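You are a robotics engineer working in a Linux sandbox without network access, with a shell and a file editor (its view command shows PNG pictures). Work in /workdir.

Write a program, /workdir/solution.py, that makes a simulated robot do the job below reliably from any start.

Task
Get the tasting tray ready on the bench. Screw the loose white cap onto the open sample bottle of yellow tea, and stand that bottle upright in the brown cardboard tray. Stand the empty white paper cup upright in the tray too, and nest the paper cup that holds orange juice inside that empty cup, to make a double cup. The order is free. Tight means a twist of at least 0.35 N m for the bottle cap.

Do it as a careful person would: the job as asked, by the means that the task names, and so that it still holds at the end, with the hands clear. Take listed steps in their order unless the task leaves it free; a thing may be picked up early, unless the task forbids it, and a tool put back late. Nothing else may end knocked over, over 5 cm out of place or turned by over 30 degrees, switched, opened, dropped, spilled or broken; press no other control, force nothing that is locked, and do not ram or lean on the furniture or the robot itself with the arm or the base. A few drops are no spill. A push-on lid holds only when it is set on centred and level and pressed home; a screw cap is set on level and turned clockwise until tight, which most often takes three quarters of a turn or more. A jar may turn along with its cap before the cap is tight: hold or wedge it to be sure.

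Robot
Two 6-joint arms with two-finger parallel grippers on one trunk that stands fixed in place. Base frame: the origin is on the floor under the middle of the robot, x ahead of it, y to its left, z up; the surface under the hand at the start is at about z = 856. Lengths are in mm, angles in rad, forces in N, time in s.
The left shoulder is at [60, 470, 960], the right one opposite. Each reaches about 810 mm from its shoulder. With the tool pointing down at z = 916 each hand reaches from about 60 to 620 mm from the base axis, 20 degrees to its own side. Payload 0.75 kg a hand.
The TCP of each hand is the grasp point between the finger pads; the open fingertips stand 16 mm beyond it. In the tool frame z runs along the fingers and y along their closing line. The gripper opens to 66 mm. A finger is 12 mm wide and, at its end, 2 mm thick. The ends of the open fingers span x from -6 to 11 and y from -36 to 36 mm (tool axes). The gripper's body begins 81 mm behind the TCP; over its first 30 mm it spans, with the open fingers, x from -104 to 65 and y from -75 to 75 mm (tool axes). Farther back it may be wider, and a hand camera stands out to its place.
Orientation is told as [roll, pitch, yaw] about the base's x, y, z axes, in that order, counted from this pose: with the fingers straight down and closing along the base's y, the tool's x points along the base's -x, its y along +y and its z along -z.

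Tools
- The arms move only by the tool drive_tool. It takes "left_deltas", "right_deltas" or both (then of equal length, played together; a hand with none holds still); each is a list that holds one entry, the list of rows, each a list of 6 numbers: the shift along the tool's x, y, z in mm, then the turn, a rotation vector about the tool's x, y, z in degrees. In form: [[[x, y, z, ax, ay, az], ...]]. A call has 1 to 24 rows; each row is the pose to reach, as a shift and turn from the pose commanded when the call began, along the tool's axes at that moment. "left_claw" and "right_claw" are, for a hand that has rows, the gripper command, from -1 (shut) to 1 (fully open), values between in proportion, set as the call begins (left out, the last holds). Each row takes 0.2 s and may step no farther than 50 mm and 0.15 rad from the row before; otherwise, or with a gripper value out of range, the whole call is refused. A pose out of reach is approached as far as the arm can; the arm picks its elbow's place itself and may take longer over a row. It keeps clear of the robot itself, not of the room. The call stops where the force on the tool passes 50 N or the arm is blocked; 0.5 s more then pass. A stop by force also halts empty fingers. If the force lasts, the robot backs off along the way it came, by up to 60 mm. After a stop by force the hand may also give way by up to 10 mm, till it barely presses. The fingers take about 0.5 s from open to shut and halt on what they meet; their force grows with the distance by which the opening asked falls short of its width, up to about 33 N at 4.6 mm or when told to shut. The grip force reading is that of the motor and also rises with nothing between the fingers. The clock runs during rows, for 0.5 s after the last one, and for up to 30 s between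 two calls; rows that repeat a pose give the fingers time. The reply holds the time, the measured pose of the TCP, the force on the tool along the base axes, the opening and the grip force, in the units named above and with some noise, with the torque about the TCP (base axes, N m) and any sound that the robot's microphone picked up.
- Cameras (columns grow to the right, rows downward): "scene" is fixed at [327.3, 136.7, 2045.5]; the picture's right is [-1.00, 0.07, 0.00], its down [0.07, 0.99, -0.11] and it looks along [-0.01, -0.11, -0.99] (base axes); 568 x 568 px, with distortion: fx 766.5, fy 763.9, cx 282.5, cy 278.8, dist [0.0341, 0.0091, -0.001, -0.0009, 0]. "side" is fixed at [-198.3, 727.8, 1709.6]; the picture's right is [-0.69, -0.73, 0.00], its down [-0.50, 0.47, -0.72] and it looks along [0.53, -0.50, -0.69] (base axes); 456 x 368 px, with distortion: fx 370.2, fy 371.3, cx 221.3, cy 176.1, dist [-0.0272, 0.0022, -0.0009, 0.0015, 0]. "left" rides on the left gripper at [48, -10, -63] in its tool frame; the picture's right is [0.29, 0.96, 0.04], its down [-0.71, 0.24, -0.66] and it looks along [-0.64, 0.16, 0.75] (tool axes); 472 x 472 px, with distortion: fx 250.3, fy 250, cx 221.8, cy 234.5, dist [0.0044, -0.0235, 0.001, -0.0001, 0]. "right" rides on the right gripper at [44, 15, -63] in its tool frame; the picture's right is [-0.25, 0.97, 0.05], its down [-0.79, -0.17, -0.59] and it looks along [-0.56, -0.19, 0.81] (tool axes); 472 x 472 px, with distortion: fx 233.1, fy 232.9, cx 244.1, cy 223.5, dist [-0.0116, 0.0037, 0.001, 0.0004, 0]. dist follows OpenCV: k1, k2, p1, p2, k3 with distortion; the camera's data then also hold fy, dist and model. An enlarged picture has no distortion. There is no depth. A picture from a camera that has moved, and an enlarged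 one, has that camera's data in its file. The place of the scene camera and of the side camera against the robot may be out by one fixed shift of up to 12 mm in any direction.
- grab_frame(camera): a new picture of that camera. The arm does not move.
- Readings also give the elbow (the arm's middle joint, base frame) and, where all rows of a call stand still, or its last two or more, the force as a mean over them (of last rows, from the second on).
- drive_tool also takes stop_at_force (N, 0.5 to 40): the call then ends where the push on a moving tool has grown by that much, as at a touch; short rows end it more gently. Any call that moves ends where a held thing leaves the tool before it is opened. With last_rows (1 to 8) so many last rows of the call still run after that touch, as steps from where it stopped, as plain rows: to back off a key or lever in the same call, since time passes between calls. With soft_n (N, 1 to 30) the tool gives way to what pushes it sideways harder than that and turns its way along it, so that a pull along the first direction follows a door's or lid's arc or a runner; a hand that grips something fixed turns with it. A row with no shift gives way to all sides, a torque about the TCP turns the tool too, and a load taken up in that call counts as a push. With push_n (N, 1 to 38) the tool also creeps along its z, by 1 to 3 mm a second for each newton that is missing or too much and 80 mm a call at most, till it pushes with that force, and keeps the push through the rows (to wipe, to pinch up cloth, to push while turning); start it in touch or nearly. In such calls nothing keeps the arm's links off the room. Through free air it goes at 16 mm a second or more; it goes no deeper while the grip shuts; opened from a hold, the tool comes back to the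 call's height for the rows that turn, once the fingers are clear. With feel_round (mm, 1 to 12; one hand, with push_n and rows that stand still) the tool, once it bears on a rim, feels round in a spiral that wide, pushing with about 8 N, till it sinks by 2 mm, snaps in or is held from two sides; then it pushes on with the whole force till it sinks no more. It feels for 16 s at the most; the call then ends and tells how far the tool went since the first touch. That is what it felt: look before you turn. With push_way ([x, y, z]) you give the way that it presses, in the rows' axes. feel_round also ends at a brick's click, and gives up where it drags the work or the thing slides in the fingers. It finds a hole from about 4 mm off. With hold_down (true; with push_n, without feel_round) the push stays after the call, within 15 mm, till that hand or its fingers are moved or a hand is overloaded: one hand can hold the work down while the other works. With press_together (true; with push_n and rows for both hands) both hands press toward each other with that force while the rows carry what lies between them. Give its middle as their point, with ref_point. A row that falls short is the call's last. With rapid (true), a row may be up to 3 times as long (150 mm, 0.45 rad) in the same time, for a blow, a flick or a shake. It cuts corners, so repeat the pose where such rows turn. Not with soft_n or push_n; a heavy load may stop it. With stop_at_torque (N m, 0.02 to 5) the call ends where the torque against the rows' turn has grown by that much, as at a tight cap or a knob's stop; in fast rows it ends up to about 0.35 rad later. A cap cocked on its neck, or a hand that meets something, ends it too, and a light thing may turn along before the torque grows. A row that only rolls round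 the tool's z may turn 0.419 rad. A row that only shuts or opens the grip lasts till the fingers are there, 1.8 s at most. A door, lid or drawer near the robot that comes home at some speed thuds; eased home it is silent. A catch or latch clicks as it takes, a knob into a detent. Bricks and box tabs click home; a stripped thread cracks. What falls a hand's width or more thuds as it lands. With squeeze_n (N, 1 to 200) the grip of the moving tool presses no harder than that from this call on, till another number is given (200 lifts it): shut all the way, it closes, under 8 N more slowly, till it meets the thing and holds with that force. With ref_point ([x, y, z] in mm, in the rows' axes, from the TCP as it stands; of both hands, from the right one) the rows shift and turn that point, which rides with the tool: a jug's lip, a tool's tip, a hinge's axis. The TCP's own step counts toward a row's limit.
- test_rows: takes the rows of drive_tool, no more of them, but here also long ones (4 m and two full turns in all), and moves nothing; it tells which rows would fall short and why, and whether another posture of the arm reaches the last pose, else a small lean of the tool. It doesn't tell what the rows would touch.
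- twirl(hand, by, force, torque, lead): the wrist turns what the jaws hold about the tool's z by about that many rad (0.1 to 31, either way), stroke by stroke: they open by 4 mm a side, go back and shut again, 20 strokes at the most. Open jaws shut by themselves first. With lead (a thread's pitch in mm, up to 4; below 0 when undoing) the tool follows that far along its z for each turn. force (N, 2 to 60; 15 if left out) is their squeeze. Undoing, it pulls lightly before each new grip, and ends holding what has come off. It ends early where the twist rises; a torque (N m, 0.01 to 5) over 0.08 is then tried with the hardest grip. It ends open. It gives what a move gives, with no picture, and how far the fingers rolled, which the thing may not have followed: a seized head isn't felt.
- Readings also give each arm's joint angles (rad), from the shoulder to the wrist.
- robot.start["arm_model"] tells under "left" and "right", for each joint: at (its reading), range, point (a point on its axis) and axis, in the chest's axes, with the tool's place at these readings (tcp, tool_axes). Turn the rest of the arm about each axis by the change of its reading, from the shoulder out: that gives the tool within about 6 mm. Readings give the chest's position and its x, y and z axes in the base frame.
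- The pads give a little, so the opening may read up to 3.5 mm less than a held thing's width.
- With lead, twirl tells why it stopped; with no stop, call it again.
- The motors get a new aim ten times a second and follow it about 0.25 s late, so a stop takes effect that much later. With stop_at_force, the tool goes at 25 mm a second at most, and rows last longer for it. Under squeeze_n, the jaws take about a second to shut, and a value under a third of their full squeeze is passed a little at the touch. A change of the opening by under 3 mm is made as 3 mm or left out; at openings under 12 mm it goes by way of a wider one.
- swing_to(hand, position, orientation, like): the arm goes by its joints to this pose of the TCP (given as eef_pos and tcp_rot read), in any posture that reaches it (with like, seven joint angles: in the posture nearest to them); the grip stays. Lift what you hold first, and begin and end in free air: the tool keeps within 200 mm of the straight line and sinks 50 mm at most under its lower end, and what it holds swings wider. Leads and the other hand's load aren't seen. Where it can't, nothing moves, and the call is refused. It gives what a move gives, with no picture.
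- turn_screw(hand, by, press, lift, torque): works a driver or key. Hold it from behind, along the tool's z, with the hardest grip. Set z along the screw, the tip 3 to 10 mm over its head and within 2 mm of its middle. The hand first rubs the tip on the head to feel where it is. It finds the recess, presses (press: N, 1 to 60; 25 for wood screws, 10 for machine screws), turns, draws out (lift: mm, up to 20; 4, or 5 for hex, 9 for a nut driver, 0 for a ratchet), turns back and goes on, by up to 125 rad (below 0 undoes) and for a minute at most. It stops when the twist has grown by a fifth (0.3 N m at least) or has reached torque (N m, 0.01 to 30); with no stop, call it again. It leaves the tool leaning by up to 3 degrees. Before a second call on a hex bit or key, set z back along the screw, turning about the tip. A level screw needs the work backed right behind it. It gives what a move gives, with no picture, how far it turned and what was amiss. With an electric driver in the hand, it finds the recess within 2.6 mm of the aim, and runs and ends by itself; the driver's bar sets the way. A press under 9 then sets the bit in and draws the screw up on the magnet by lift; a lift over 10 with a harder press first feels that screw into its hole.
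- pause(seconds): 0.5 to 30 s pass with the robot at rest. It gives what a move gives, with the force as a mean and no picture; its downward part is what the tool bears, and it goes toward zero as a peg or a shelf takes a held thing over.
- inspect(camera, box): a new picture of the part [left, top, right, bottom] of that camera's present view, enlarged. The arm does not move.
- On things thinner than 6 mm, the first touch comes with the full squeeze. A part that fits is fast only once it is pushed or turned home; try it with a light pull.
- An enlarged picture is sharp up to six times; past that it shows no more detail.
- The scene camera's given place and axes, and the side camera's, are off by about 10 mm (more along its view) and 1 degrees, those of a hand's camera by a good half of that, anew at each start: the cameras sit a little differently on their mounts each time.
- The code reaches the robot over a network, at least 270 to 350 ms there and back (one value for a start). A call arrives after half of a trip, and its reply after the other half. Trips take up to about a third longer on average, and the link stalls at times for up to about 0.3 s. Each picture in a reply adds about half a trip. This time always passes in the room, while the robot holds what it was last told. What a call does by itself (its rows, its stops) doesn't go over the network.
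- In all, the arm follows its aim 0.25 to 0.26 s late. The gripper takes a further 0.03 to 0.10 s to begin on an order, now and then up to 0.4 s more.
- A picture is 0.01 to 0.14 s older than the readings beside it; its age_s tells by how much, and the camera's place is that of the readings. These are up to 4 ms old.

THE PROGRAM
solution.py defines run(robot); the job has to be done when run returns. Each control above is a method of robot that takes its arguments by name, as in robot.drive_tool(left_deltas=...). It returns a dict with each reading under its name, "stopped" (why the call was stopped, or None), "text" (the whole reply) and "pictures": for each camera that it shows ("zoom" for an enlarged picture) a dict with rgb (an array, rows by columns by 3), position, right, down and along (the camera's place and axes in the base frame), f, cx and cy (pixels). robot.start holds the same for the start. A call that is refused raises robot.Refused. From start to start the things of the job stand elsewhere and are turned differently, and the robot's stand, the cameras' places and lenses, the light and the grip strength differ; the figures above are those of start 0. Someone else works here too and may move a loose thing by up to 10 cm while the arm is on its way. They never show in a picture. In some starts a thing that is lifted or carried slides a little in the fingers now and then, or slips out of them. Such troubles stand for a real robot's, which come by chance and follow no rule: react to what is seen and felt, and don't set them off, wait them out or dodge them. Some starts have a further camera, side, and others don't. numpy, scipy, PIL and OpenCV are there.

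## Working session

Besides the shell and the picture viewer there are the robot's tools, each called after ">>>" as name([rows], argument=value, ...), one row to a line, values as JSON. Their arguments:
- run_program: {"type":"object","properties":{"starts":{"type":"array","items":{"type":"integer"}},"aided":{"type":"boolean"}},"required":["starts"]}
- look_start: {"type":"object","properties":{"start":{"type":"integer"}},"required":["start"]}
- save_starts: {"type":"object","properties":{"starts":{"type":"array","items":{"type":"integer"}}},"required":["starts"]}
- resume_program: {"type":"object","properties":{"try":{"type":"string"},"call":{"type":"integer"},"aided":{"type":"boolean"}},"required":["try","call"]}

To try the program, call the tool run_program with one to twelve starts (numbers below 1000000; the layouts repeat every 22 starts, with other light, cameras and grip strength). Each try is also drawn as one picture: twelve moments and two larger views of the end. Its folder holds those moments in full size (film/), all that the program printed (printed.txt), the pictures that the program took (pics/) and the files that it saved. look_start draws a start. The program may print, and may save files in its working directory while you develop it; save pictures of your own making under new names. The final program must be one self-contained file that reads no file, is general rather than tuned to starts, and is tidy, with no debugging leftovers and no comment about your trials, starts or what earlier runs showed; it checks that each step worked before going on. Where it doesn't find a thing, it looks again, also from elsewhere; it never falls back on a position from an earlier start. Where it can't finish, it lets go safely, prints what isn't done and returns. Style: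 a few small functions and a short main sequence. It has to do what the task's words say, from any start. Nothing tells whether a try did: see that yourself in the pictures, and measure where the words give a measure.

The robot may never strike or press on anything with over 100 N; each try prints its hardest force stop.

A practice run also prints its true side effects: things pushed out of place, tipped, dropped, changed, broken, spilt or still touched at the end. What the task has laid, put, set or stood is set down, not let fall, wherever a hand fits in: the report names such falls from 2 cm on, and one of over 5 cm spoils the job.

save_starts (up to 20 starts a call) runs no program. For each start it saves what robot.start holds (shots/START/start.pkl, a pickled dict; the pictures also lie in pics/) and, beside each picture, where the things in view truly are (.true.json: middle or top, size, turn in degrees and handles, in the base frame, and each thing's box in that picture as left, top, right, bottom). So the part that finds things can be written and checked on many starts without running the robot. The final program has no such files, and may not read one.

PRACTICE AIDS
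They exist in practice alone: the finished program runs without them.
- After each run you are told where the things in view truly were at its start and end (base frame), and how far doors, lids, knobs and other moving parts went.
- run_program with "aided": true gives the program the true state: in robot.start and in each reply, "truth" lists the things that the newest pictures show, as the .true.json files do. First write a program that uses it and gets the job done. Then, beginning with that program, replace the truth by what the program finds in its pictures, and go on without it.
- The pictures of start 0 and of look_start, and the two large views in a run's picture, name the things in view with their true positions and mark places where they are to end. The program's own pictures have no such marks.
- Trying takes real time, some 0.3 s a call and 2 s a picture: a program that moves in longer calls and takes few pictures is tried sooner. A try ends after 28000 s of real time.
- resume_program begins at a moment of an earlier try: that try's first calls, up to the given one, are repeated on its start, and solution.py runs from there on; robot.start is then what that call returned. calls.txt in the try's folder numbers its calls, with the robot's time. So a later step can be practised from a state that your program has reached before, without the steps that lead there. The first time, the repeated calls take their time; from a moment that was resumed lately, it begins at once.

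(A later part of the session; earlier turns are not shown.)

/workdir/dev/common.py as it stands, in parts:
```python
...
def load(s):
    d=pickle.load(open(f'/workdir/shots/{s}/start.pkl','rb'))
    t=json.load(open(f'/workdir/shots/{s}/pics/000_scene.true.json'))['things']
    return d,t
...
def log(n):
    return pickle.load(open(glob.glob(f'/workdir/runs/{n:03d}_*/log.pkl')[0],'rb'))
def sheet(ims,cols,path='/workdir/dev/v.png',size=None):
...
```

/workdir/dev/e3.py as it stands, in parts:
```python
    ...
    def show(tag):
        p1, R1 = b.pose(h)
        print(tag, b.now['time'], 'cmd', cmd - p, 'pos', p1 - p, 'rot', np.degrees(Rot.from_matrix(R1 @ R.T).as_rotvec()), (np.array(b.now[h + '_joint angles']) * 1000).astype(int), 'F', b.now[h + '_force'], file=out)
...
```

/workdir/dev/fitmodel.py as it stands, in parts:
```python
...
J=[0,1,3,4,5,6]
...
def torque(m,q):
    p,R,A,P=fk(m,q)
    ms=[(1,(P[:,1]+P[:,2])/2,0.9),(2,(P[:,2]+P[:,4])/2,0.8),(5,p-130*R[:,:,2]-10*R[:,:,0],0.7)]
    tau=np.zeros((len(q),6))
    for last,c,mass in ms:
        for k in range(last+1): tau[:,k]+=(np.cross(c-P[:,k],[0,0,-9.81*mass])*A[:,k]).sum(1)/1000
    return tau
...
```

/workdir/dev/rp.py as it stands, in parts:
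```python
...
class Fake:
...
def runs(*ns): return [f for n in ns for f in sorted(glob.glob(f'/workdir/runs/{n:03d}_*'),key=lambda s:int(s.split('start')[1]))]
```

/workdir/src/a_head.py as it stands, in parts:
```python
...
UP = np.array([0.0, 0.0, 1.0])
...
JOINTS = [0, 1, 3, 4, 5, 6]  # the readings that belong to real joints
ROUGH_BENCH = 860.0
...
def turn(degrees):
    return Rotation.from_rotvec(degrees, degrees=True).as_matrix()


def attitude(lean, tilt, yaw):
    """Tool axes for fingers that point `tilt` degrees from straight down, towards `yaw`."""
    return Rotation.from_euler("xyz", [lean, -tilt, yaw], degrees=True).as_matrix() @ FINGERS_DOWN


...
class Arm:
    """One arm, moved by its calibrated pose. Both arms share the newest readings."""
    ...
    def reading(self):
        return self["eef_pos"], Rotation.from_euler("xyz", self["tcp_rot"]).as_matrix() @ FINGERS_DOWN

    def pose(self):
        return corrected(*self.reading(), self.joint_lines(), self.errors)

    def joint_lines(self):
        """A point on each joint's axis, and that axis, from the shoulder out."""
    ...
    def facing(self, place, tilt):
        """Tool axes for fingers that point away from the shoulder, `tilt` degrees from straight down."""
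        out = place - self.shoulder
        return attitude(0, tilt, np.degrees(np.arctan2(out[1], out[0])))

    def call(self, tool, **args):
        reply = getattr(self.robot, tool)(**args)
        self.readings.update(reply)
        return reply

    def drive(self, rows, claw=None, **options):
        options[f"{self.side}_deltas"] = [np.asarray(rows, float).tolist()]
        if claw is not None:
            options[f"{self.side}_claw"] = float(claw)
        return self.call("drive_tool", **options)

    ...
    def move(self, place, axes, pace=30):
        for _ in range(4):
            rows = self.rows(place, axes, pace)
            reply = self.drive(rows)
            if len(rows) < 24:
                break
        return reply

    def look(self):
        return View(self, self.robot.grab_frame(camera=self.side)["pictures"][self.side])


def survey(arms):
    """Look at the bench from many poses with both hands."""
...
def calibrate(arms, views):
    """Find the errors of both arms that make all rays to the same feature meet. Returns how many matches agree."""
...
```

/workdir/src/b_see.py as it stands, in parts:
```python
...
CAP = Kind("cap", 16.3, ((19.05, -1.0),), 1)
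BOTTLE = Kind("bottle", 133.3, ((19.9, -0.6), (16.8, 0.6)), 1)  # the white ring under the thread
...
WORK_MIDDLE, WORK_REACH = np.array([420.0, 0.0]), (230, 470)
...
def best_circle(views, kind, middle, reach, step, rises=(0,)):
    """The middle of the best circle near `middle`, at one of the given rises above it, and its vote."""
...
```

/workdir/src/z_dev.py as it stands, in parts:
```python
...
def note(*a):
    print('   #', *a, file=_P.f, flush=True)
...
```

View /workdir/dev/v.png

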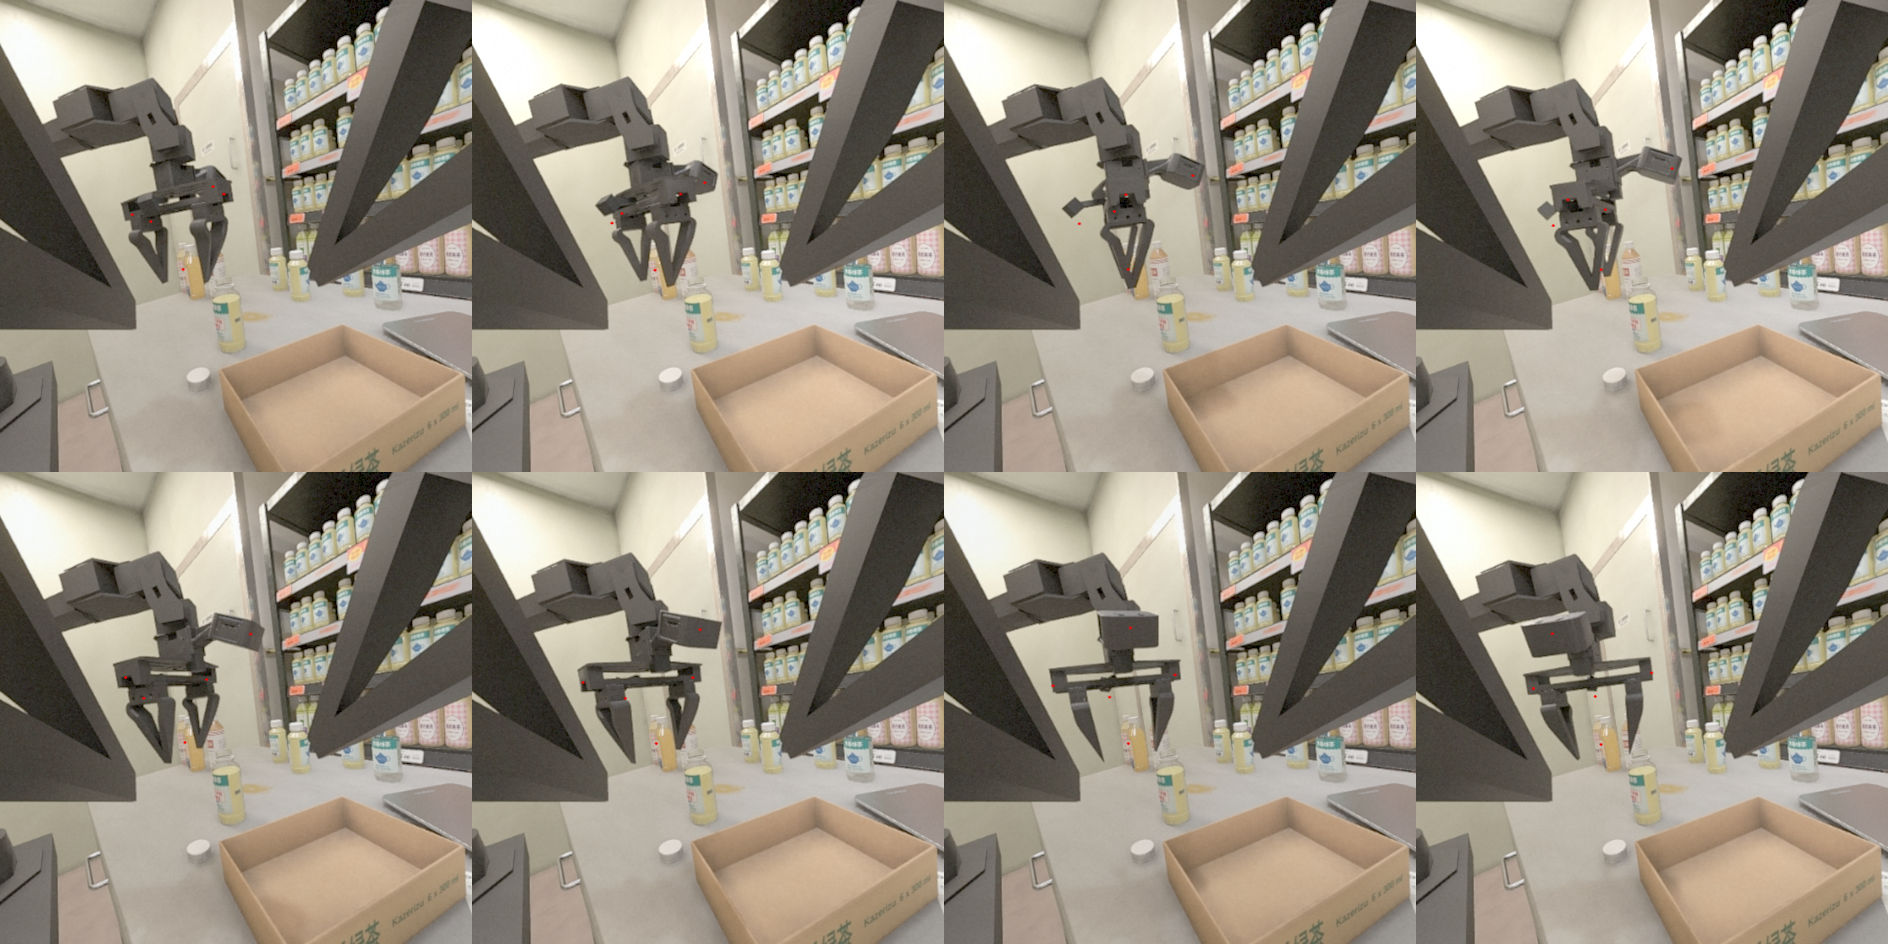

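```bash
cd /workdir && cat > dev/t11.py <<'E'
import sys; sys.path.insert(0,'dev')
from rp import *
from fitmodel import torque
def jac(arm):
    P,A=arm.joint_lines(); return np.c_[np.cross(A,arm['eef_pos']-P),A].T
def data(f,side):
    L=pickle.load(open(f+'/log.pkl','rb')); rd=dict(L[0][2]); arm=Arm(Fake(L),side,rd); p,R=arm.reading(); out=[]
    for n,k,r in L[1:]:
        q0=arm['joint angles'][JOINTS]; pm,Rm=arm.reading()
        if 'left_eef_pos' in r: rd.update(r)
        if side+'_deltas' in k:
            d=np.array(k[side+'_deltas'][0][-1]); st=np.r_[R@d[:3],R@np.radians(d[3:])]; p=p+R@d[:3]; R=R@turn(d[3:]); p1,R1=arm.reading(); J=jac(arm)
            lag=np.linalg.solve(J,np.r_[p-p1,Rotation.from_matrix(R@R1.T).as_rotvec()])*1000
            tau=J.T@np.r_[arm['force']/1000,arm['wrist_torque']]
            g=torque(arm.model,arm['joint angles'][JOINTS][None])[0]
            out.append([lag,tau,np.linalg.solve(J,st)*1000,g,(arm['joint angles'][JOINTS]-q0)*1000])
    return np.array(out)
if __name__=='__main__':
  for f,s in((runs(7)[0],'left'),(runs(6)[3],'right'),(runs(6)[7],'left')):
    print(f,s)
    for o in data(f,s): print('lag',*['%6.1f'%x for x in o[0]],' tau',*['%5.2f'%x for x in o[1]],' v',*['%5.0f'%x for x in o[2]],' g',o[3][1:3])
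E
python dev/t11.py
```

```text
/workdir/runs/007_start0 left
lag  -16.7    2.9   -9.8   15.9    1.8  -12.4  tau -0.29  0.64  3.91 -0.08  1.55 -0.04  v  1354   597  -736   -29   137   995  g [2.71 3.17]
lag   -9.6    1.3  -11.5   10.5   -7.1   -5.7  tau -1.36  0.62  4.55  0.37  3.26 -0.03  v    40   282   -93  -375  -144   743  g [3.89 3.3 ]
lag  -11.0   -4.5   -6.4   18.6   -1.7   -6.3  tau -0.06  2.34  5.84 -0.14  3.60  0.03  v    -7   650  -929   229   585 -1204  g [6.13 3.22]
lag   -6.9  -40.4    5.7   20.4   -9.2   -6.4  tau -0.58 -0.22 -5.26  0.05 -3.68 -0.02  v   213  -129   300   -83  -655   695  g [5.63 3.49]
lag   -7.6   -2.0  -18.8   17.5   11.2    0.1  tau -0.64  2.14  5.55 -0.02  3.51 -0.05  v   180   202  -467    22   673   610  g [5.66 3.16]
lag   -6.5  -41.7   -1.6    9.7  -12.6   -9.3  tau  2.00  0.44 -4.27 -0.69 -2.88  0.03  v   405   -58   523  -686   -93   572  g [4.48 3.27]
lag  -19.5  -25.6   -0.7   20.9   -4.2  -13.6  tau  0.87  0.31 -2.06  0.16 -1.78 -0.02  v  -494  -309   164   593    -0    -4  g [2.66 3.35]
lag  -21.1  -10.1    2.5   43.0    0.0  -29.9  tau  0.45 -1.08 -3.32  0.39 -1.13 -0.07  v  -740   122   104  1527  -132 -2771  g [1.95 3.6 ]
lag  -11.4   -8.1   -6.2   16.1   -0.5   -8.3  tau -0.54  0.29  2.73  0.02  1.74 -0.02  v   112   874 -1223  -139  1354    65  g [5.31 3.09]
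lag  -17.1  -20.5    3.6   21.6    3.1  -17.1  tau -0.61 -0.02 -3.82  0.42 -1.95  0.05  v  -607  -131   443   519    42 -1302  g [3.06 3.24]
lag  -32.9  -10.3    1.2   29.3   -1.5  -30.4  tau -0.64 -0.74 -4.24 -0.52 -1.81  0.00  v   727  -382   132  -975   -60  1581  g [0.17 3.42]
lag   -7.0   -6.8  -12.4   21.8    3.0   -1.1  tau -0.21  2.17  5.69 -0.31  3.15 -0.00  v    -3  1093 -1371   442   608   894  g [5.71 3.27]
lag  -11.6   -5.9  -13.3   21.2    3.6  -12.2  tau  0.44  1.61  5.23 -0.05  3.05  0.04  v    -1    12   -17     6    15  -365  g [5.81 3.28]
lag  -12.6  -10.5   -3.8   18.1   -2.9  -12.7  tau  0.27  0.12  1.72  0.18  1.39  0.04  v    -1    -4     6    -8    -8  -392  g [5.85 3.3 ]
lag  -12.0  -13.5   -0.5   19.4    0.3  -13.4  tau  0.22 -0.89 -0.95  0.25 -0.22  0.03  v     2   -10    18    -9   -17  -382  g [5.86 3.31]
lag  -10.8  -18.0    2.3   20.6    0.3   -8.5  tau  0.27 -1.13 -1.01  0.07 -0.52  0.10  v     4    -9    12    -6    -7  -382  g [5.85 3.31]
lag   -9.7  -23.3    2.0   19.2   -1.2  -10.8  tau  0.27 -0.58 -2.05  0.08 -1.33  0.03  v     5   -10    10    -8   -10  -375  g [5.85 3.29]
lag   -8.1  -28.1    0.6   17.4   -1.8  -10.5  tau -0.73  0.02 -1.30 -0.15 -1.09  0.04  v     6   -11     8   -12   -11  -381  g [5.84 3.28]
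lag   -7.1  -33.2   -4.4   17.9    4.1   -7.9  tau  0.02  0.45 -2.06 -0.05 -1.99  0.02  v     7   -10     6   -14   -10  -378  g [5.81 3.25]
/workdir/runs/006_start5 right
lag    7.0   -8.9   -1.5   -7.7    8.5    0.9  tau  0.22  0.72 -2.91  0.16 -2.75  0.08  v  -812  -279   114     4   163 -1161  g [2.78 3.18]
lag   11.7   14.3   -9.6  -14.9   -1.7    8.9  tau -1.30  0.44  3.36  0.12  2.56 -0.01  v    67   257   -57  -408  -157   760  g [3.73 3.31]
lag    6.0   13.4  -15.7  -12.9    9.5    1.9  tau  0.24  2.71  6.35  0.04  3.83  0.06  v   -13   699  -978   243   630 -1194  g [6.11 3.23]
lag   10.1  -27.7    8.5  -13.9   -8.5   11.7  tau -1.01 -1.06 -6.14 -0.20 -4.05 -0.05  v   214  -136   320   -88  -673   684  g [5.66 3.49]
lag    3.7   17.6  -17.4   -3.0   11.1    2.9  tau -0.53  2.35  6.37  0.16  4.11 -0.02  v   191   193  -452    12   652   631  g [5.64 3.17]
lag    0.9  -15.8    1.6   -0.5   -2.6   -0.2  tau  2.14  0.46 -4.40 -0.72 -2.98 -0.01  v   393   -76   542  -688  -121   554  g [4.47 3.27]
lag   -2.0   -8.0    3.7   -0.2    3.5    3.7  tau  0.87 -0.11 -4.70 -0.15 -3.21  0.03  v  -469  -314   162   569     5    39  g [2.67 3.35]
lag    5.6    1.0    3.9  -13.5   -7.6   11.8  tau  0.23 -1.03 -3.87  0.36 -1.51 -0.10  v  -772   144    73  1570   -72 -2815  g [1.93 3.6 ]
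lag    8.0   16.2  -13.5   -9.9    9.7    5.4  tau -1.07  1.30  5.15  0.02  2.80 -0.05  v   117   868 -1204  -138  1340   101  g [5.29 3.09]
lag    5.2  -12.3    1.9   -5.1   -1.7    1.3  tau -0.60  0.13 -4.47  0.55 -2.41  0.01  v  -609  -130   425   523    60 -1287  g [3.08 3.25]
lag   33.1    0.9    1.4  -30.1   -1.8   27.2  tau -0.66 -0.47 -3.98 -0.55 -1.79 -0.02  v   703  -405   150  -945   -98  1535  g [0.18 3.42]
/workdir/runs/006_start11 left
lag  -17.9    0.4   -3.4   18.7    1.4  -15.8  tau -0.42  0.34  3.37 -0.22  1.64 -0.06  v  1328   526  -675   -33   145   968  g [2.72 3.17]
lag   -8.4    3.3   -7.7   13.2   -8.1   -1.7  tau -1.12  0.37  3.14  0.16  2.35 -0.02  v    43   278   -83  -373  -147   744  g [3.86 3.31]
lag  -12.5   -1.1   -6.6   20.3    0.4  -10.5  tau  0.03  1.79  5.42  0.05  3.57  0.03  v   -11   645  -920   234   578 -1201  g [6.13 3.23]
lag   -7.3  -36.5   -0.5   21.2   -1.5   -6.3  tau -0.83 -0.86 -5.61 -0.08 -3.73 -0.01  v   212  -126   293   -83  -646   692  g [5.62 3.5 ]
lag   -9.2    2.6  -23.0   21.5   10.7   -1.0  tau -0.34  1.99  5.23 -0.01  3.39  0.03  v   180   209  -482    23   683   612  g [5.66 3.16]
lag   -1.6  -40.1   -2.3    7.5   -1.0   -3.5  tau  1.84  0.62 -4.02 -0.68 -2.90 -0.02  v   403   -59   528  -696  -105   581  g [4.49 3.28]
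lag  -24.1  -28.8    0.7   28.6   -0.9  -15.7  tau  0.85 -0.19 -4.22 -0.19 -3.02 -0.06  v  -474  -318   163   576     9    23  g [2.66 3.35]
lag  -19.3   -9.6   -1.3   34.1    7.5  -23.4  tau  0.53 -0.87 -3.50  0.46 -1.35 -0.08  v  -756   140    92  1547  -106 -2794  g [1.94 3.6 ]
lag  -11.1   -2.4  -10.1   16.4    3.3   -7.2  tau -1.00  1.16  4.34 -0.01  2.33 -0.10  v   117   874 -1222  -150  1355    60  g [5.3  3.09]
lag  -14.6  -20.4    3.5   20.7    8.5  -13.7  tau -0.36  0.15 -3.61  0.58 -2.40  0.06  v  -610  -130   445   525    38 -1302  g [3.07 3.25]
lag  -30.2   -9.9   -1.5   30.4   -1.0  -20.1  tau -0.51 -0.16 -3.61 -0.47 -1.81 -0.01  v   720  -381   128  -958   -47  1564  g [0.19 3.42]
```

```bash
cd /workdir && cat > dev/e6.py <<'E'
def mv(arm, place, axes, pace=20):
    r = arm.move(place, axes, pace)
    here, now = arm.pose()
    note('err', here - place, Rotation.from_matrix(now @ axes.T).as_rotvec(degrees=True))
    return r
def tr(robot, cam='scene'):
    t = robot.grab_frame(camera=cam)['truth']
    for x in t:
        if x['name'] in ('tea sample bottle', 'paper tasting cup') or (x['name'] == 'bottle cap' and x['centre'][1] < 420 and x['centre'][0] < 600): note({k: v for k, v in x.items() if k != 'box'})
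    return t
STILL = [[0] * 6]
def begin(robot):
    readings = dict(robot.start)
    left, right = arms = [Arm(robot, s, readings) for s in ("left", "right")]
    views = survey(arms); calibrate(arms, views); np.save('err.npy', [a.errors for a in arms])
    cap, s = best_circle(views[::2], CAP, np.r_[WORK_MIDDLE, ROUGH_BENCH + CAP.height], WORK_REACH, 2, (-8, 0, 8))
    cap, s = best_circle(views[::2], CAP, cap, 8, .5, np.arange(-7, 8)); bench = cap[2] - CAP.height
    ring, s = best_circle(views[::2], BOTTLE, np.r_[WORK_MIDDLE, bench + BOTTLE.height], WORK_REACH, 1.25)
    ring, s = best_circle(views[::2], BOTTLE, ring, 4, .5, np.arange(-3, 4))
    note(cap, ring, bench)
    return left, right, views, cap, ring, bench
def run(robot):
    left, right, views, cap, ring, bench = begin(robot)
    mv(right, np.array([330, 20, 1040.]), attitude(0, 50, 60), 30)
    axes = left.facing(cap, 0)
    for h in (150, 60, 30, 14, 4):
        mv(left, cap + h * UP, axes)
        v = left.look(); note(best_circle([v], CAP, cap, 8, .25))
    right.look()
    left.drive(STILL, -1, squeeze_n=15)
    left.look(); tr(robot, 'right')
    mv(left, cap + 190 * UP, axes); v = left.look()
    p, s = best_circle([v], CAP, left.pose()[0] - 4 * UP, 10, .25, np.arange(-8, 9, .5)); off = axes.T @ (p - left.pose()[0]); note('held', off, s)
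    axes = left.facing(ring, 0); top = ring + (146 + 16.3 - 133.3) * UP - axes @ off
    for h in (45, 20, 8, 3, -1, -4, -7, -10):
        mv(left, top + h * UP, axes)
        left.look(); tr(robot, 'right')
    left.call('twirl', hand='left', by=7, force=15, torque=0.5, lead=3)
    left.look(); tr(robot, 'right')
    mv(left, top + 60 * UP, axes); left.look(); tr(robot, 'right')
E
cat src/a_head.py src/b_see.py dev/e6.py src/z_dev.py > solution.py
```

```text
(no output)
```

>>> run_program(starts=[1], aided=true)

```text
start 1: the program ran to its end; ended at 130 s after 81 calls; force stops 0; side effects: none; picture: runs/008_start1/film.png
truly, at the start (base frame, mm): tea sample bottle middle [485.0, 227.0, 929.0], turned 162.0 degrees; delivery tray top [451.0, 49.0, 860.0], turned 11.0 degrees; paper tasting cup middle [324.0, -157.0, 889.0], turned 125.0 degrees; paper tasting cup middle [446.0, -145.0, 889.0], turned 9.0 degrees; bottle cap middle [327.0, 264.0, 864.0], turned -38.0 degrees; cardboard delivery tray middle [451.0, 49.0, 885.0], turned 11.0 degrees; delivery card middle [555.0, -50.0, 856.0], turned -75.0 degrees; stationery drawer middle [365.0, 168.0, 729.0], slid to 0.0 (shut 0.0, open 330.0); spares drawer middle [382.0, -225.0, 729.0], slid to 0.0 (shut 0.0, open 330.0); kitchen scale tare button middle [654.0, -115.0, 874.0], slid to -0.0 (shut 0.0, open 2.0)
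truly, at the end (base frame, mm): tea sample bottle middle [489.0, 208.0, 929.0], turned 144.0 degrees; delivery tray top [451.0, 49.0, 860.0], turned 11.0 degrees; paper tasting cup middle [324.0, -157.0, 889.0], turned 125.0 degrees; paper tasting cup middle [446.0, -145.0, 889.0], turned 9.0 degrees; cardboard delivery tray middle [451.0, 49.0, 885.0], turned 11.0 degrees; bottle cap middle [490.0, 288.0, 864.0], turned -177.0 degrees; delivery card middle [555.0, -50.0, 856.0], turned -75.0 degrees; stationery drawer middle [365.0, 168.0, 729.0], slid to 0.0 (shut 0.0, open 330.0); bottle cap middle [742.0, 428.0, 997.0], turned 19.0 degrees; bottle cap middle [807.0, 294.0, 997.0], turned -76.0 degrees; bottle cap middle [806.0, 127.0, 997.0], turned -169.0 degrees; green tea bottle middle [742.0, 428.0, 929.0], turned 19.0 degrees; green tea bottle middle [807.0, 294.0, 929.0], turned -76.0 degrees; empty tea bottle middle [806.0, 127.0, 929.0], turned -169.0 degrees; bottle cap middle [615.0, 590.0, 1053.0], turned -88.0 degrees; kitchen scale tare button middle [654.0, -115.0, 874.0], slid to -0.0 (shut 0.0, open 2.0)
truly, parts that move: stationery drawer slides from 0 (shut) to 330 (open) mm: 0 at the start, 0 to 0 on the way, 0 at the end; spares drawer slides from 0 (shut) to 330 (open) mm: 0 at the start, 0 to 0 on the way, 0 at the end; kitchen scale tare button slides from 0 (shut) to 2 (open) mm: -0 at the start, -0 to -0 on the way, -0 at the end; print button slides from 0 (shut) to 3 (open) mm: -0 at the start, -0 to -0 on the way, -0 at the end; power button slides from 0 (shut) to 3 (open) mm: -0 at the start, -0 to -0 on the way, -0 at the end; tag drawer slides from 0 (shut) to 330 (open) mm: 0 at the start, 0 to 0 on the way, 0 at the end
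```

```bash
cd /workdir && grep -v 'grab\|paper' runs/008_start1/trace.txt | tail -n +12 | cut -c1-600
```

```text
   # [329.4 264.4 872.3] [487.5 226.7 990.3] 856.0
34 55.5 drive_tool right_deltas=14x[-153.5  334.2  191.8  -26.4  -19.3  -26.5] -> [321.5, 25.5, 1030.9] F[-7.8, -13.5, -1.9] Tz0.04 w66.0 g0.0
   # err [-14.7  11.7  -9. ] [ 0.5 -1.   3.5]
35 58.2 drive_tool left_deltas=9x[-39.7 -70.2 144.6   5.6  30.2  12.3] -> [323.9, 264.0, 1019.0] F[-10.1, 9.0, -6.8] Tz0.01 w66.0 g0.0
   # err [-0.9 -0.1 -1.7] [ 0.6 -1.7 -0.8]
   # (array([330.1, 264.3, 872.3]), np.float32(0.9614215))
37 60.5 drive_tool left_deltas=5x[ 0.8  2.9 88.3  1.5  0.9 -0.8] -> [324.9, 260.9, 934.6] F[2.5, -2.3, 7.8] Tz-0.04 w66.0 g0.2
   # err [-0.2 -4.   3.2] [-0.4 -0.1 -1.2]
   # (array([329.8, 263.8, 872.3]), np.float32(0.94777274))
39 62.3 drive_tool left_deltas=2x[ 2.5  5.  32.9 -0.2  0.3 -1.2] -> [325.1, 263.7, 901.3] F[1.0, -1.9, 7.4] Tz-0.03 w66.0 g0.1
   # err [-0.2 -1.5 -0.4] [-0.3  0.8 -0.7]
   # (array([330.3, 263.8, 872.3]), np.float32(0.923897))
41 63.8 drive_tool left_deltas=1x[ 0.6  2.2 15.5 -0.7 -0.5 -0.7] -> [325.9, 265.7, 887.1] F[3.0, -0.6, 6.8] Tz-0.02 w66.0 g0.0
   # err [0.5 0.1 1.4] [-0.2  0.   0.1]
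   # (array([330.1, 263.8, 872.3]), np.float32(0.8918703))
43 65.4 drive_tool left_deltas=1x[ 0.4  0.1 11.4 -0.2  0.1  0.1] -> [325.4, 266.0, 876.0] F[3.3, -0.9, 6.5] Tz-0.01 w66.0 g0.1
   # err [-0.1  0.2  0.2] [-0.2 -0.1  0.1]
   # (array([330.3, 264.1, 872.3]), np.float32(0.8864788))
46 69.0 drive_tool squeeze_n=15 left_deltas=1x[0. 0. 0. 0. 0. 0.] left_claw=-1.0 -> [325.4, 265.5, 874.3] F[-0.8, 1.6, 2.2] Tz0.02 w38.2 g12.8
   # {'name': 'tea sample bottle', 'centre': [485.0, 227.0, 929.0], 'size': [58.0, 56.0, 146.0], 'yaw': 162.0, 'tilt': 0, 'foot_top_z': [855.0, 1002.0]}
   # {'name': 'bottle cap', 'centre': [327.0, 264.0, 864.0], 'size': [40.0, 39.0, 16.0], 'yaw': -38.0, 'tilt': 0, 'foot_top_z': [855.0, 872.0]}
49 72.9 drive_tool left_deltas=10x[  -0.6   -7.5 -187.4    0.1    0.3    0.1] -> [325.4, 264.4, 1046.1] F[-0.9, -1.2, -9.3] Tz0.0 w38.2 g12.2
   # err [  0.5   0.7 -14.8] [1.7 1.3 1.7]
   # held [-2.5  1.2  6.5] 0.4370224
51 77.2 drive_tool left_deltas=9x[-146.8   58.4  -31.5    0.7   -2.1   -6. ] -> [478.8, 227.6, 1085.2] F[-23.7, 12.4, -14.5] Tz-0.03 w38.2 g12.8
   # err [-4.5 -0.6 14.1] [-0.3 -0.6  0.7]
   # {'name': 'tea sample bottle', 'centre': [485.0, 227.0, 929.0], 'size': [58.0, 56.0, 146.0], 'yaw': 162.0, 'tilt': 0, 'foot_top_z': [855.0, 1002.0]}
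   # {'name': 'bottle cap', 'centre': [479.0, 226.0, 1074.0], 'size': [40.0, 39.0, 16.0], 'yaw': -30.0, 'tilt': 1, 'foot_top_z': [1066.0, 1083.0]}
54 79.4 drive_tool left_deltas=2x[-3.1  4.7 38.9  0.   0.7  0.7] -> [484.9, 226.9, 1043.0] F[12.3, -7.7, 8.0] Tz0.06 w38.2 g12.2
   # err [ 1.9 -1.2 -3.1] [0.1 0.5 0. ]
   # {'name': 'tea sample bottle', 'centre': [485.0, 227.0, 929.0], 'size': [58.0, 56.0, 146.0], 'yaw': 162.0, 'tilt': 0, 'foot_top_z': [855.0, 1002.0]}
   # {'name': 'bottle cap', 'centre': [485.0, 225.0, 1031.0], 'size': [40.0, 39.0, 16.0], 'yaw': -31.0, 'tilt': 1, 'foot_top_z': [1023.0, 1040.0]}
57 81.5 drive_tool left_deltas=1x[ 2.2  0.6  8.9 -0.2 -0.5  0. ] -> [484.8, 226.9, 1024.9] F[22.0, -12.0, 8.5] Tz-0.03 w38.2 g12.3
   # err [ 1.9 -1.2 -9.2] [ 0.4  1.1 -0. ]
   # {'name': 'tea sample bottle', 'centre': [485.0, 227.0, 929.0], 'size': [58.0, 56.0, 146.0], 'yaw': 162.0, 'tilt': 0, 'foot_top_z': [855.0, 1002.0]}
   # {'name': 'bottle cap', 'centre': [485.0, 226.0, 1013.0], 'size': [40.0, 39.0, 16.0], 'yaw': -31.0, 'tilt': 1, 'foot_top_z': [1005.0, 1022.0]}
60 83.5 drive_tool left_deltas=1x[ 2.3 -0.1 -4.2 -0.2 -1.1 -0. ] -> [484.4, 228.7, 1026.2] F[23.8, -12.3, 7.4] Tz-0.05 w38.2 g12.8
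   # err [ 1.6  0.6 -2.8] [ 0.1 -0.1  0. ]
   # {'name': 'tea sample bottle', 'centre': [485.0, 227.0, 929.0], 'size': [58.0, 56.0, 146.0], 'yaw': 162.0, 'tilt': 0, 'foot_top_z': [855.0, 1002.0]}
   # {'name': 'bottle cap', 'centre': [484.0, 227.0, 1015.0], 'size': [40.0, 39.0, 16.0], 'yaw': -31.0, 'tilt': 0, 'foot_top_z': [1007.0, 1024.0]}
63 85.6 drive_tool left_deltas=1x[ 1.1 -1.3  1.3  0.1  0.1  0. ] -> [482.9, 229.3, 1025.3] F[23.3, -12.1, 7.8] Tz-0.02 w38.2 g12.5
   # err [0.2 1.2 0.3] [ 0.1 -0.1 -0. ]
   # {'name': 'tea sample bottle', 'centre': [485.0, 227.0, 929.0], 'size': [58.0, 56.0, 146.0], 'yaw': 162.0, 'tilt': 0, 'foot_top_z': [855.0, 1002.0]}
   # {'name': 'bottle cap', 'centre': [483.0, 228.0, 1014.0], 'size': [40.0, 39.0, 16.0], 'yaw': -31.0, 'tilt': 0, 'foot_top_z': [1006.0, 1023.0]}
66 87.7 drive_tool left_deltas=1x[-0.5 -1.   3.4  0.1  0.1 -0. ] -> [482.3, 228.2, 1025.2] F[17.4, -8.7, 5.4] Tz-0.02 w38.2 g13.1
   # err [-0.4  0.1  3.2] [ 0.  -0.2 -0.3]
   # {'name': 'tea sample bottle', 'centre': [485.0, 227.0, 929.0], 'size': [58.0, 56.0, 146.0], 'yaw': 162.0, 'tilt': 0, 'foot_top_z': [855.0, 1002.0]}
   # {'name': 'bottle cap', 'centre': [483.0, 227.0, 1014.0], 'size': [40.0, 39.0, 16.0], 'yaw': -31.0, 'tilt': 0, 'foot_top_z': [1006.0, 1022.0]}
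69 89.7 drive_tool left_deltas=1x[-0.4  0.4  6.2  0.1  0.1 -0.3] -> [483.2, 227.9, 1020.9] F[22.4, -12.2, 10.6] Tz0.01 w38.2 g12.4
   # err [ 0.5 -0.2  1.9] [-0.1 -0.5 -0.3]
   # {'name': 'tea sample bottle', 'centre': [485.0, 227.0, 929.0], 'size': [58.0, 56.0, 146.0], 'yaw': 162.0, 'tilt': 0, 'foot_top_z': [855.0, 1002.0]}
   # {'name': 'bottle cap', 'centre': [483.0, 226.0, 1010.0], 'size': [40.0, 39.0, 16.0], 'yaw': -31.0, 'tilt': 0, 'foot_top_z': [1002.0, 1018.0]}
72 91.7 drive_tool left_deltas=1x[ 0.6  0.2  4.9  0.2  0.5 -0.3] -> [483.1, 227.7, 1020.9] F[20.0, -10.9, 12.4] Tz-0.05 w38.2 g13.0
   # err [ 0.4 -0.4  4.9] [-0.2 -0.4  0. ]
   # {'name': 'tea sample bottle', 'centre': [485.0, 227.0, 929.0], 'size': [58.0, 56.0, 146.0], 'yaw': 162.0, 'tilt': 0, 'foot_top_z': [855.0, 1002.0]}
   # {'name': 'bottle cap', 'centre': [483.0, 226.0, 1010.0], 'size': [40.0, 39.0, 16.0], 'yaw': -31.0, 'tilt': 0, 'foot_top_z': [1002.0, 1019.0]}
75 120.4 twirl hand=left by=7 force=15 torque=0.5 lead=3 -> [485.7, 232.4, 1025.4] F[-1.5, 1.2, 0.1] Tz-0.02 w0.0 g13.9 !! heard: thud !! fingers rolled: 2.618 !! strokes: 2 !! stopped: the grip shut on nothing STOP the grip shut on nothing
   # {'name': 'tea sample bottle', 'centre': [489.0, 208.0, 929.0], 'size': [58.0, 56.0, 146.0], 'yaw': 144.0, 'tilt': 0, 'foot_top_z': [855.0, 1002.0]}
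   # {'name': 'bottle cap', 'centre': [490.0, 288.0, 864.0], 'size': [40.0, 39.0, 16.0], 'yaw': -177.0, 'tilt': 180, 'foot_top_z': [855.0, 872.0]}
78 127.0 drive_tool left_deltas=24x[  -1.8    6.8  -49.8    1.7    0.3 -130.3] -> [481.3, 230.4, 1076.5] F[-23.1, 12.1, -14.3] Tz0.04 w0.0 g13.8
79 129.1 drive_tool left_deltas=5x[ -3.2   0.   -9.5   0.3   0.2 -26.9] -> [483.6, 227.7, 1086.9] F[-25.2, 13.1, -15.5] Tz-0.01 w0.0 g14.0
   # err [ 0.1 -0.6  0.6] [-0.1  0.   0.1]
   # {'name': 'tea sample bottle', 'centre': [489.0, 208.0, 929.0], 'size': [58.0, 56.0, 146.0], 'yaw': 144.0, 'tilt': 0, 'foot_top_z': [855.0, 1002.0]}
   # {'name': 'bottle cap', 'centre': [490.0, 288.0, 864.0], 'size': [40.0, 39.0, 16.0], 'yaw': -177.0, 'tilt': 180, 'foot_top_z': [855.0, 872.0]}
```

```bash
cd /workdir && cat > dev/show.py <<'E'
import sys; sys.path.insert(0,'/workdir/dev')
from common import *
# show.py run start from to [cols size cams]
a=sys.argv; L=pickle.load(open(glob.glob(f'/workdir/runs/{int(a[1]):03d}_start{a[2]}')[0]+'/log.pkl','rb')); ims=[]
for i,(n,k,r) in enumerate(L):
    if int(a[3])<=i<=int(a[4]) and n in('grab_frame','inspect') and (len(a)<8 or k['camera'] in a[7]):
        im=list(r['pictures'].values())[0]['rgb']; im=np.ascontiguousarray(im[::-1,::-1] if k['camera'] in('left','right') else im); cv2.putText(im,f'{i}{k["camera"][0]}',(5,28),0,1,(255,0,0),2); ims.append(im)
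sheet(ims,int(a[5]) if len(a)>5 else 5,size=int(a[6]) if len(a)>6 else 320)
E
python dev/show.py 8 1 44 77 6 300; python -c "
import sys; sys.path.insert(0,'dev')
from common import *
print(log(8)[75][2]['text']); print(log(8)[75][2].keys())"
```

```text
time: 120.4
left_eef_pos: [485.7, 232.4, 1025.4]
left_tcp_rot: [0.058, 0.005, 3.009]
left_force: [-1.5, 1.2, 0.1]
left_mean force: [-1.88, 1.37, -0.21]
left_wrist_torque: [-0.17, -0.13, -0.02]
left_grip_width: 0.0
left_grip_force: 13.9
left_joint angles: [0.487, 0.445, 0.0, 1.059, 0.051, 1.611, -2.784]
left_elbow: [222.0, 383.8, 1204.9]
right_eef_pos: [321.3, 26.4, 1031.1]
right_tcp_rot: [0.056, -0.888, 1.049]
right_force: [-7.3, -14.1, -3.1]
right_mean force: [-8.05, -13.59, -2.18]
right_wrist_torque: [-0.35, 0.08, 0.03]
right_grip_width: 66.0
right_grip_force: 0.1
right_joint angles: [1.073, 0.201, 0.0, 1.656, 0.096, 0.398, -0.075]
right_elbow: [116.0, -366.0, 1242.0]
chest position: [0.1, -0.1, 960.0]
chest axes: [[1.0, 0.0, 0.0], [0.0, 1.0, 0.0], [0.0, 0.0, 1.0]]
heard: thud
fingers rolled: 2.618
strokes: 2
stopped: the grip shut on nothing
dict_keys(['stopped', 'text', 'time', 'left_eef_pos', 'left_tcp_rot', 'left_force', 'left_mean force', 'left_wrist_torque', 'left_grip_width', 'left_grip_force', 'left_joint angles', 'left_elbow', 'right_eef_pos', 'right_tcp_rot', 'right_force', 'right_mean force', 'right_wrist_torque', 'right_grip_width', 'right_grip_force', 'right_joint angles', 'right_elbow', 'chest position', 'chest axes', 'heard', 'fingers rolled', 'strokes', 'truth', 'pictures'])
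```

View /workdir/dev/v.png

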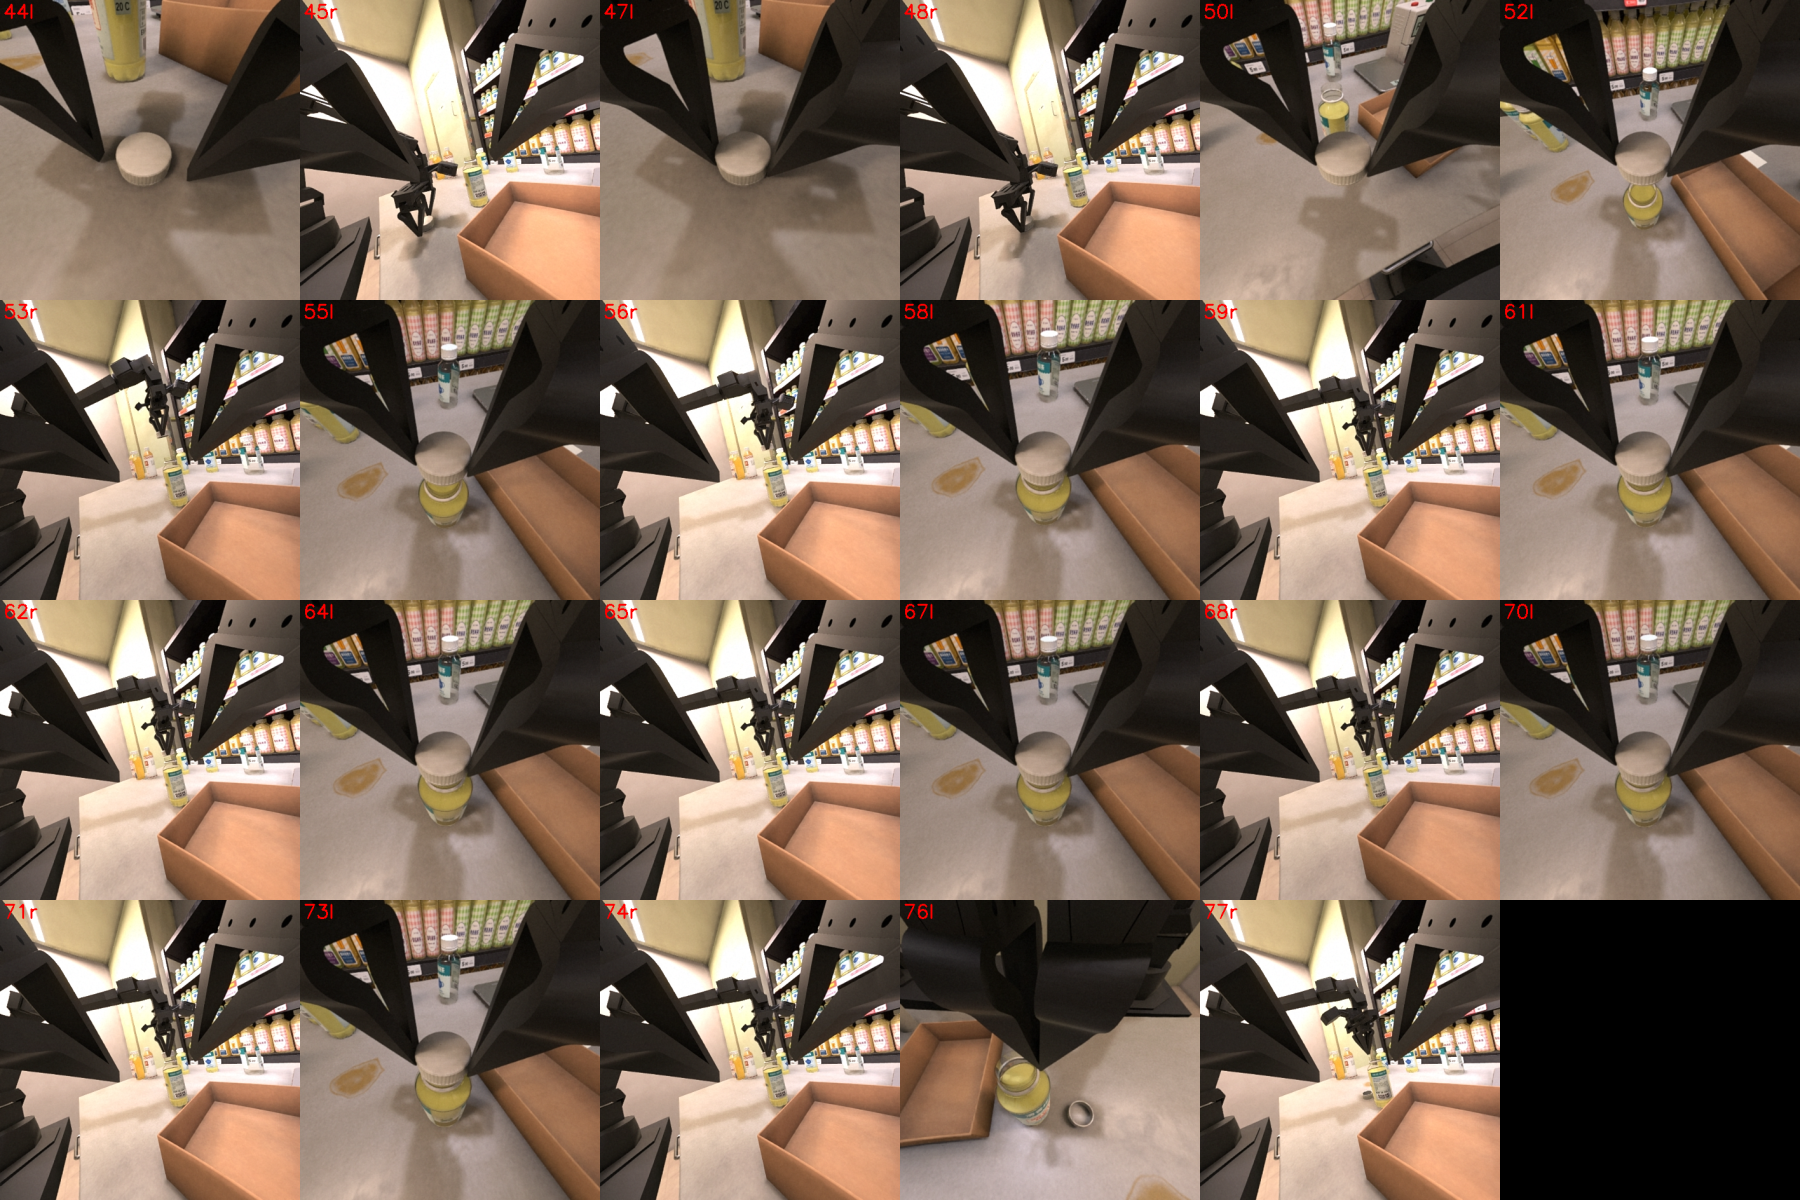

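```bash
cd /workdir && head -n 23 dev/e6.py | sed '/^def run/,$d' > dev/h.py && cat >> dev/h.py <<'E'
def again(robot, run):
    import pickle
    L = pickle.load(open(f'/workdir/runs/{run}/log.pkl', 'rb')); robot.start = {**L[0][2], **robot.start}
    readings = dict(robot.start); readings.update(robot.pause(seconds=.5))
    arms = [Arm(robot, s, readings) for s in ("left", "right")]
    for a, e in zip(arms, np.load(f'/workdir/runs/{run}/err.npy')): a.errors = e
    np.save('err.npy', [a.errors for a in arms]); robot.log[0] = ('start', {}, robot.start)
    return arms
E
sed -i "s/note({k: v for k, v in x.items() if k != 'box'})/note(x['name'], *[f'{k}={v}' for k, v in x.items() if k not in ('box', 'name', 'size')])/" dev/h.py
cat > dev/e7.py <<'E'
def run(robot):
    left, right = again(robot, '008_start1')
    tr(robot, 'left')
    left.drive(STILL * 2, push_n=8, feel_round=4); tr(robot, 'left')
    for k in range(4):
        left.drive([[0, 0, 0, 0, 0, 8 * i] for i in range(1, 6)], push_n=5); tr(robot, 'left')
    left.drive(STILL, 1); tr(robot, 'left')
E
cat src/a_head.py src/b_see.py dev/h.py dev/e7.py src/z_dev.py > solution.py; sed -n 68,76p runs/008_start1/calls.txt | cut -c1-150
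```

```text
68 88.5 s grab_frame
69 89.7 s drive_tool
70 90.0 s grab_frame
71 90.5 s grab_frame
72 91.7 s drive_tool
73 92.1 s grab_frame
74 92.6 s grab_frame
75 120.4 s twirl
76 120.7 s grab_frame
```

>>> resume_program(try="008_start1", call=72, aided=true)

```text
start 1: the program ran to its end; ended at 118 s after 14 calls; force stops 0; side effects: none; picture: runs/009_start1/film.png
truly, at the start (base frame, mm): tea sample bottle middle [485.0, 227.0, 929.0], turned 162.0 degrees; delivery tray top [451.0, 49.0, 860.0], turned 11.0 degrees; paper tasting cup middle [324.0, -157.0, 889.0], turned 125.0 degrees; paper tasting cup middle [446.0, -145.0, 889.0], turned 9.0 degrees; bottle cap middle [327.0, 264.0, 864.0], turned -38.0 degrees; cardboard delivery tray middle [451.0, 49.0, 885.0], turned 11.0 degrees; delivery card middle [555.0, -50.0, 856.0], turned -75.0 degrees; stationery drawer middle [365.0, 168.0, 729.0], slid to 0.0 (shut 0.0, open 330.0); spares drawer middle [382.0, -225.0, 729.0], slid to 0.0 (shut 0.0, open 330.0); kitchen scale tare button middle [654.0, -115.0, 874.0], slid to -0.0 (shut 0.0, open 2.0)
truly, at the end (base frame, mm): tea sample bottle middle [498.0, 222.0, 929.0], turned 141.0 degrees; delivery tray top [451.0, 49.0, 860.0], turned 11.0 degrees; paper tasting cup middle [324.0, -157.0, 889.0], turned 125.0 degrees; paper tasting cup middle [446.0, -145.0, 889.0], turned 9.0 degrees; bottle cap middle [498.0, 222.0, 998.0], turned 171.0 degrees; cardboard delivery tray middle [451.0, 49.0, 885.0], turned 11.0 degrees; stationery drawer middle [365.0, 168.0, 729.0], slid to 0.0 (shut 0.0, open 330.0); delivery card middle [555.0, -50.0, 856.0], turned -75.0 degrees; bottle cap middle [742.0, 428.0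, 997.0], turned 19.0 degrees; bottle cap middle [807.0, 294.0, 997.0], turned -76.0 degrees; bottle cap middle [806.0, 127.0, 997.0], turned -169.0 degrees; green tea bottle middle [742.0, 428.0, 929.0], turned 19.0 degrees; green tea bottle middle [807.0, 294.0, 929.0], turned -76.0 degrees; empty tea bottle middle [806.0, 127.0, 929.0], turned -169.0 degrees; bottle cap middle [615.0, 590.0, 1053.0], turned -88.0 degrees; oolong tea bottle middle [615.0, 590.0, 957.0], turned -88.0 degrees
truly, parts that move: stationery drawer slides from 0 (shut) to 330 (open) mm: 0 at the start, 0 to 0 on the way, 0 at the end; spares drawer slides from 0 (shut) to 330 (open) mm: 0 at the start, 0 to 0 on the way, 0 at the end; kitchen scale tare button slides from 0 (shut) to 2 (open) mm: -0 at the start, -0 to -0 on the way, -0 at the end; print button slides from 0 (shut) to 3 (open) mm: -0 at the start, -0 to -0 on the way, -0 at the end; power button slides from 0 (shut) to 3 (open) mm: -0 at the start, -0 to -0 on the way, -0 at the end; tag drawer slides from 0 (shut) to 330 (open) mm: 0 at the start, 0 to 0 on the way, 0 at the end
```

```bash
cd /workdir && grep -v 'grab\|paper' runs/009*/trace.txt | cut -c1-600
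```

```text
1 93.1 pause seconds=0.5
   # tea sample bottle centre=[485.0, 227.0, 929.0] yaw=162.0 tilt=0 foot_top_z=[855.0, 1002.0]
   # bottle cap centre=[483.0, 226.0, 1010.0] yaw=-31.0 tilt=0 foot_top_z=[1002.0, 1019.0]
3 106.1 drive_tool push_n=8 feel_round=4 left_deltas=2x[0. 0. 0. 0. 0. 0.] -> [487.6, 226.7, 1008.9] F[5.7, -2.6, 5.3] Tz0.05 w38.2 g12.4 !! the left tool went since the first touch: [4.5, -0.8, -12.0] !! stopped in row 2 (left hand): it sank and bears again, or is held from two sides; the commanded pose is now the measured one STOP stopped in row 2 (left hand): it sank and bears again, or is held from two sides; the commanded pose is now the measured one
   # tea sample bottle centre=[488.0, 225.0, 929.0] yaw=160.0 tilt=1 foot_top_z=[855.0, 1003.0]
   # bottle cap centre=[489.0, 225.0, 1000.0] yaw=-31.0 tilt=1 foot_top_z=[992.0, 1009.0]
5 108.4 drive_tool push_n=5 left_deltas=5x[ 0.  0.  0.  0.  0. 40.] -> [488.0, 224.8, 1008.9] F[6.7, -4.3, 11.4] Tz0.07 w38.2 g12.3
   # tea sample bottle centre=[491.0, 224.0, 929.0] yaw=149.0 tilt=2 foot_top_z=[855.0, 1004.0]
   # bottle cap centre=[489.0, 222.0, 1000.0] yaw=-70.0 tilt=2 foot_top_z=[991.0, 1009.0]
7 110.9 drive_tool push_n=5 left_deltas=5x[ 0.  0.  0.  0.  0. 40.] -> [487.9, 224.2, 1008.4] F[15.9, -7.8, 18.6] Tz0.02 w38.4 g12.8
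   # tea sample bottle centre=[492.0, 223.0, 930.0] yaw=143.0 tilt=3 foot_top_z=[855.0, 1005.0]
   # bottle cap centre=[488.0, 222.0, 1000.0] yaw=-110.0 tilt=3 foot_top_z=[990.0, 1010.0]
9 113.3 drive_tool push_n=5 left_deltas=5x[ 0.  0.  0.  0.  0. 40.] -> [488.7, 225.8, 1007.8] F[8.6, -4.2, 14.7] Tz0.03 w38.4 g12.8
   # tea sample bottle centre=[492.0, 223.0, 930.0] yaw=140.0 tilt=3 foot_top_z=[855.0, 1005.0]
   # bottle cap centre=[489.0, 224.0, 1000.0] yaw=-151.0 tilt=3 foot_top_z=[990.0, 1010.0]
11 115.7 drive_tool push_n=5 left_deltas=5x[ 0.  0.  0.  0.  0. 40.] -> [489.5, 225.3, 1006.9] F[15.5, -7.9, 17.3] Tz0.0 w38.4 g12.9
   # tea sample bottle centre=[493.0, 223.0, 930.0] yaw=140.0 tilt=3 foot_top_z=[855.0, 1005.0]
   # bottle cap centre=[490.0, 224.0, 999.0] yaw=169.0 tilt=3 foot_top_z=[990.0, 1009.0]
13 117.4 drive_tool left_deltas=1x[0. 0. 0. 0. 0. 0.] left_claw=1.0 -> [488.4, 226.2, 1004.9] F[2.0, -1.7, 6.5] Tz0.02 w66.0 g0.0
   # tea sample bottle centre=[498.0, 222.0, 929.0] yaw=141.0 tilt=0 foot_top_z=[855.0, 1002.0]
   # bottle cap centre=[498.0, 222.0, 998.0] yaw=171.0 tilt=0 foot_top_z=[990.0, 1007.0]
```

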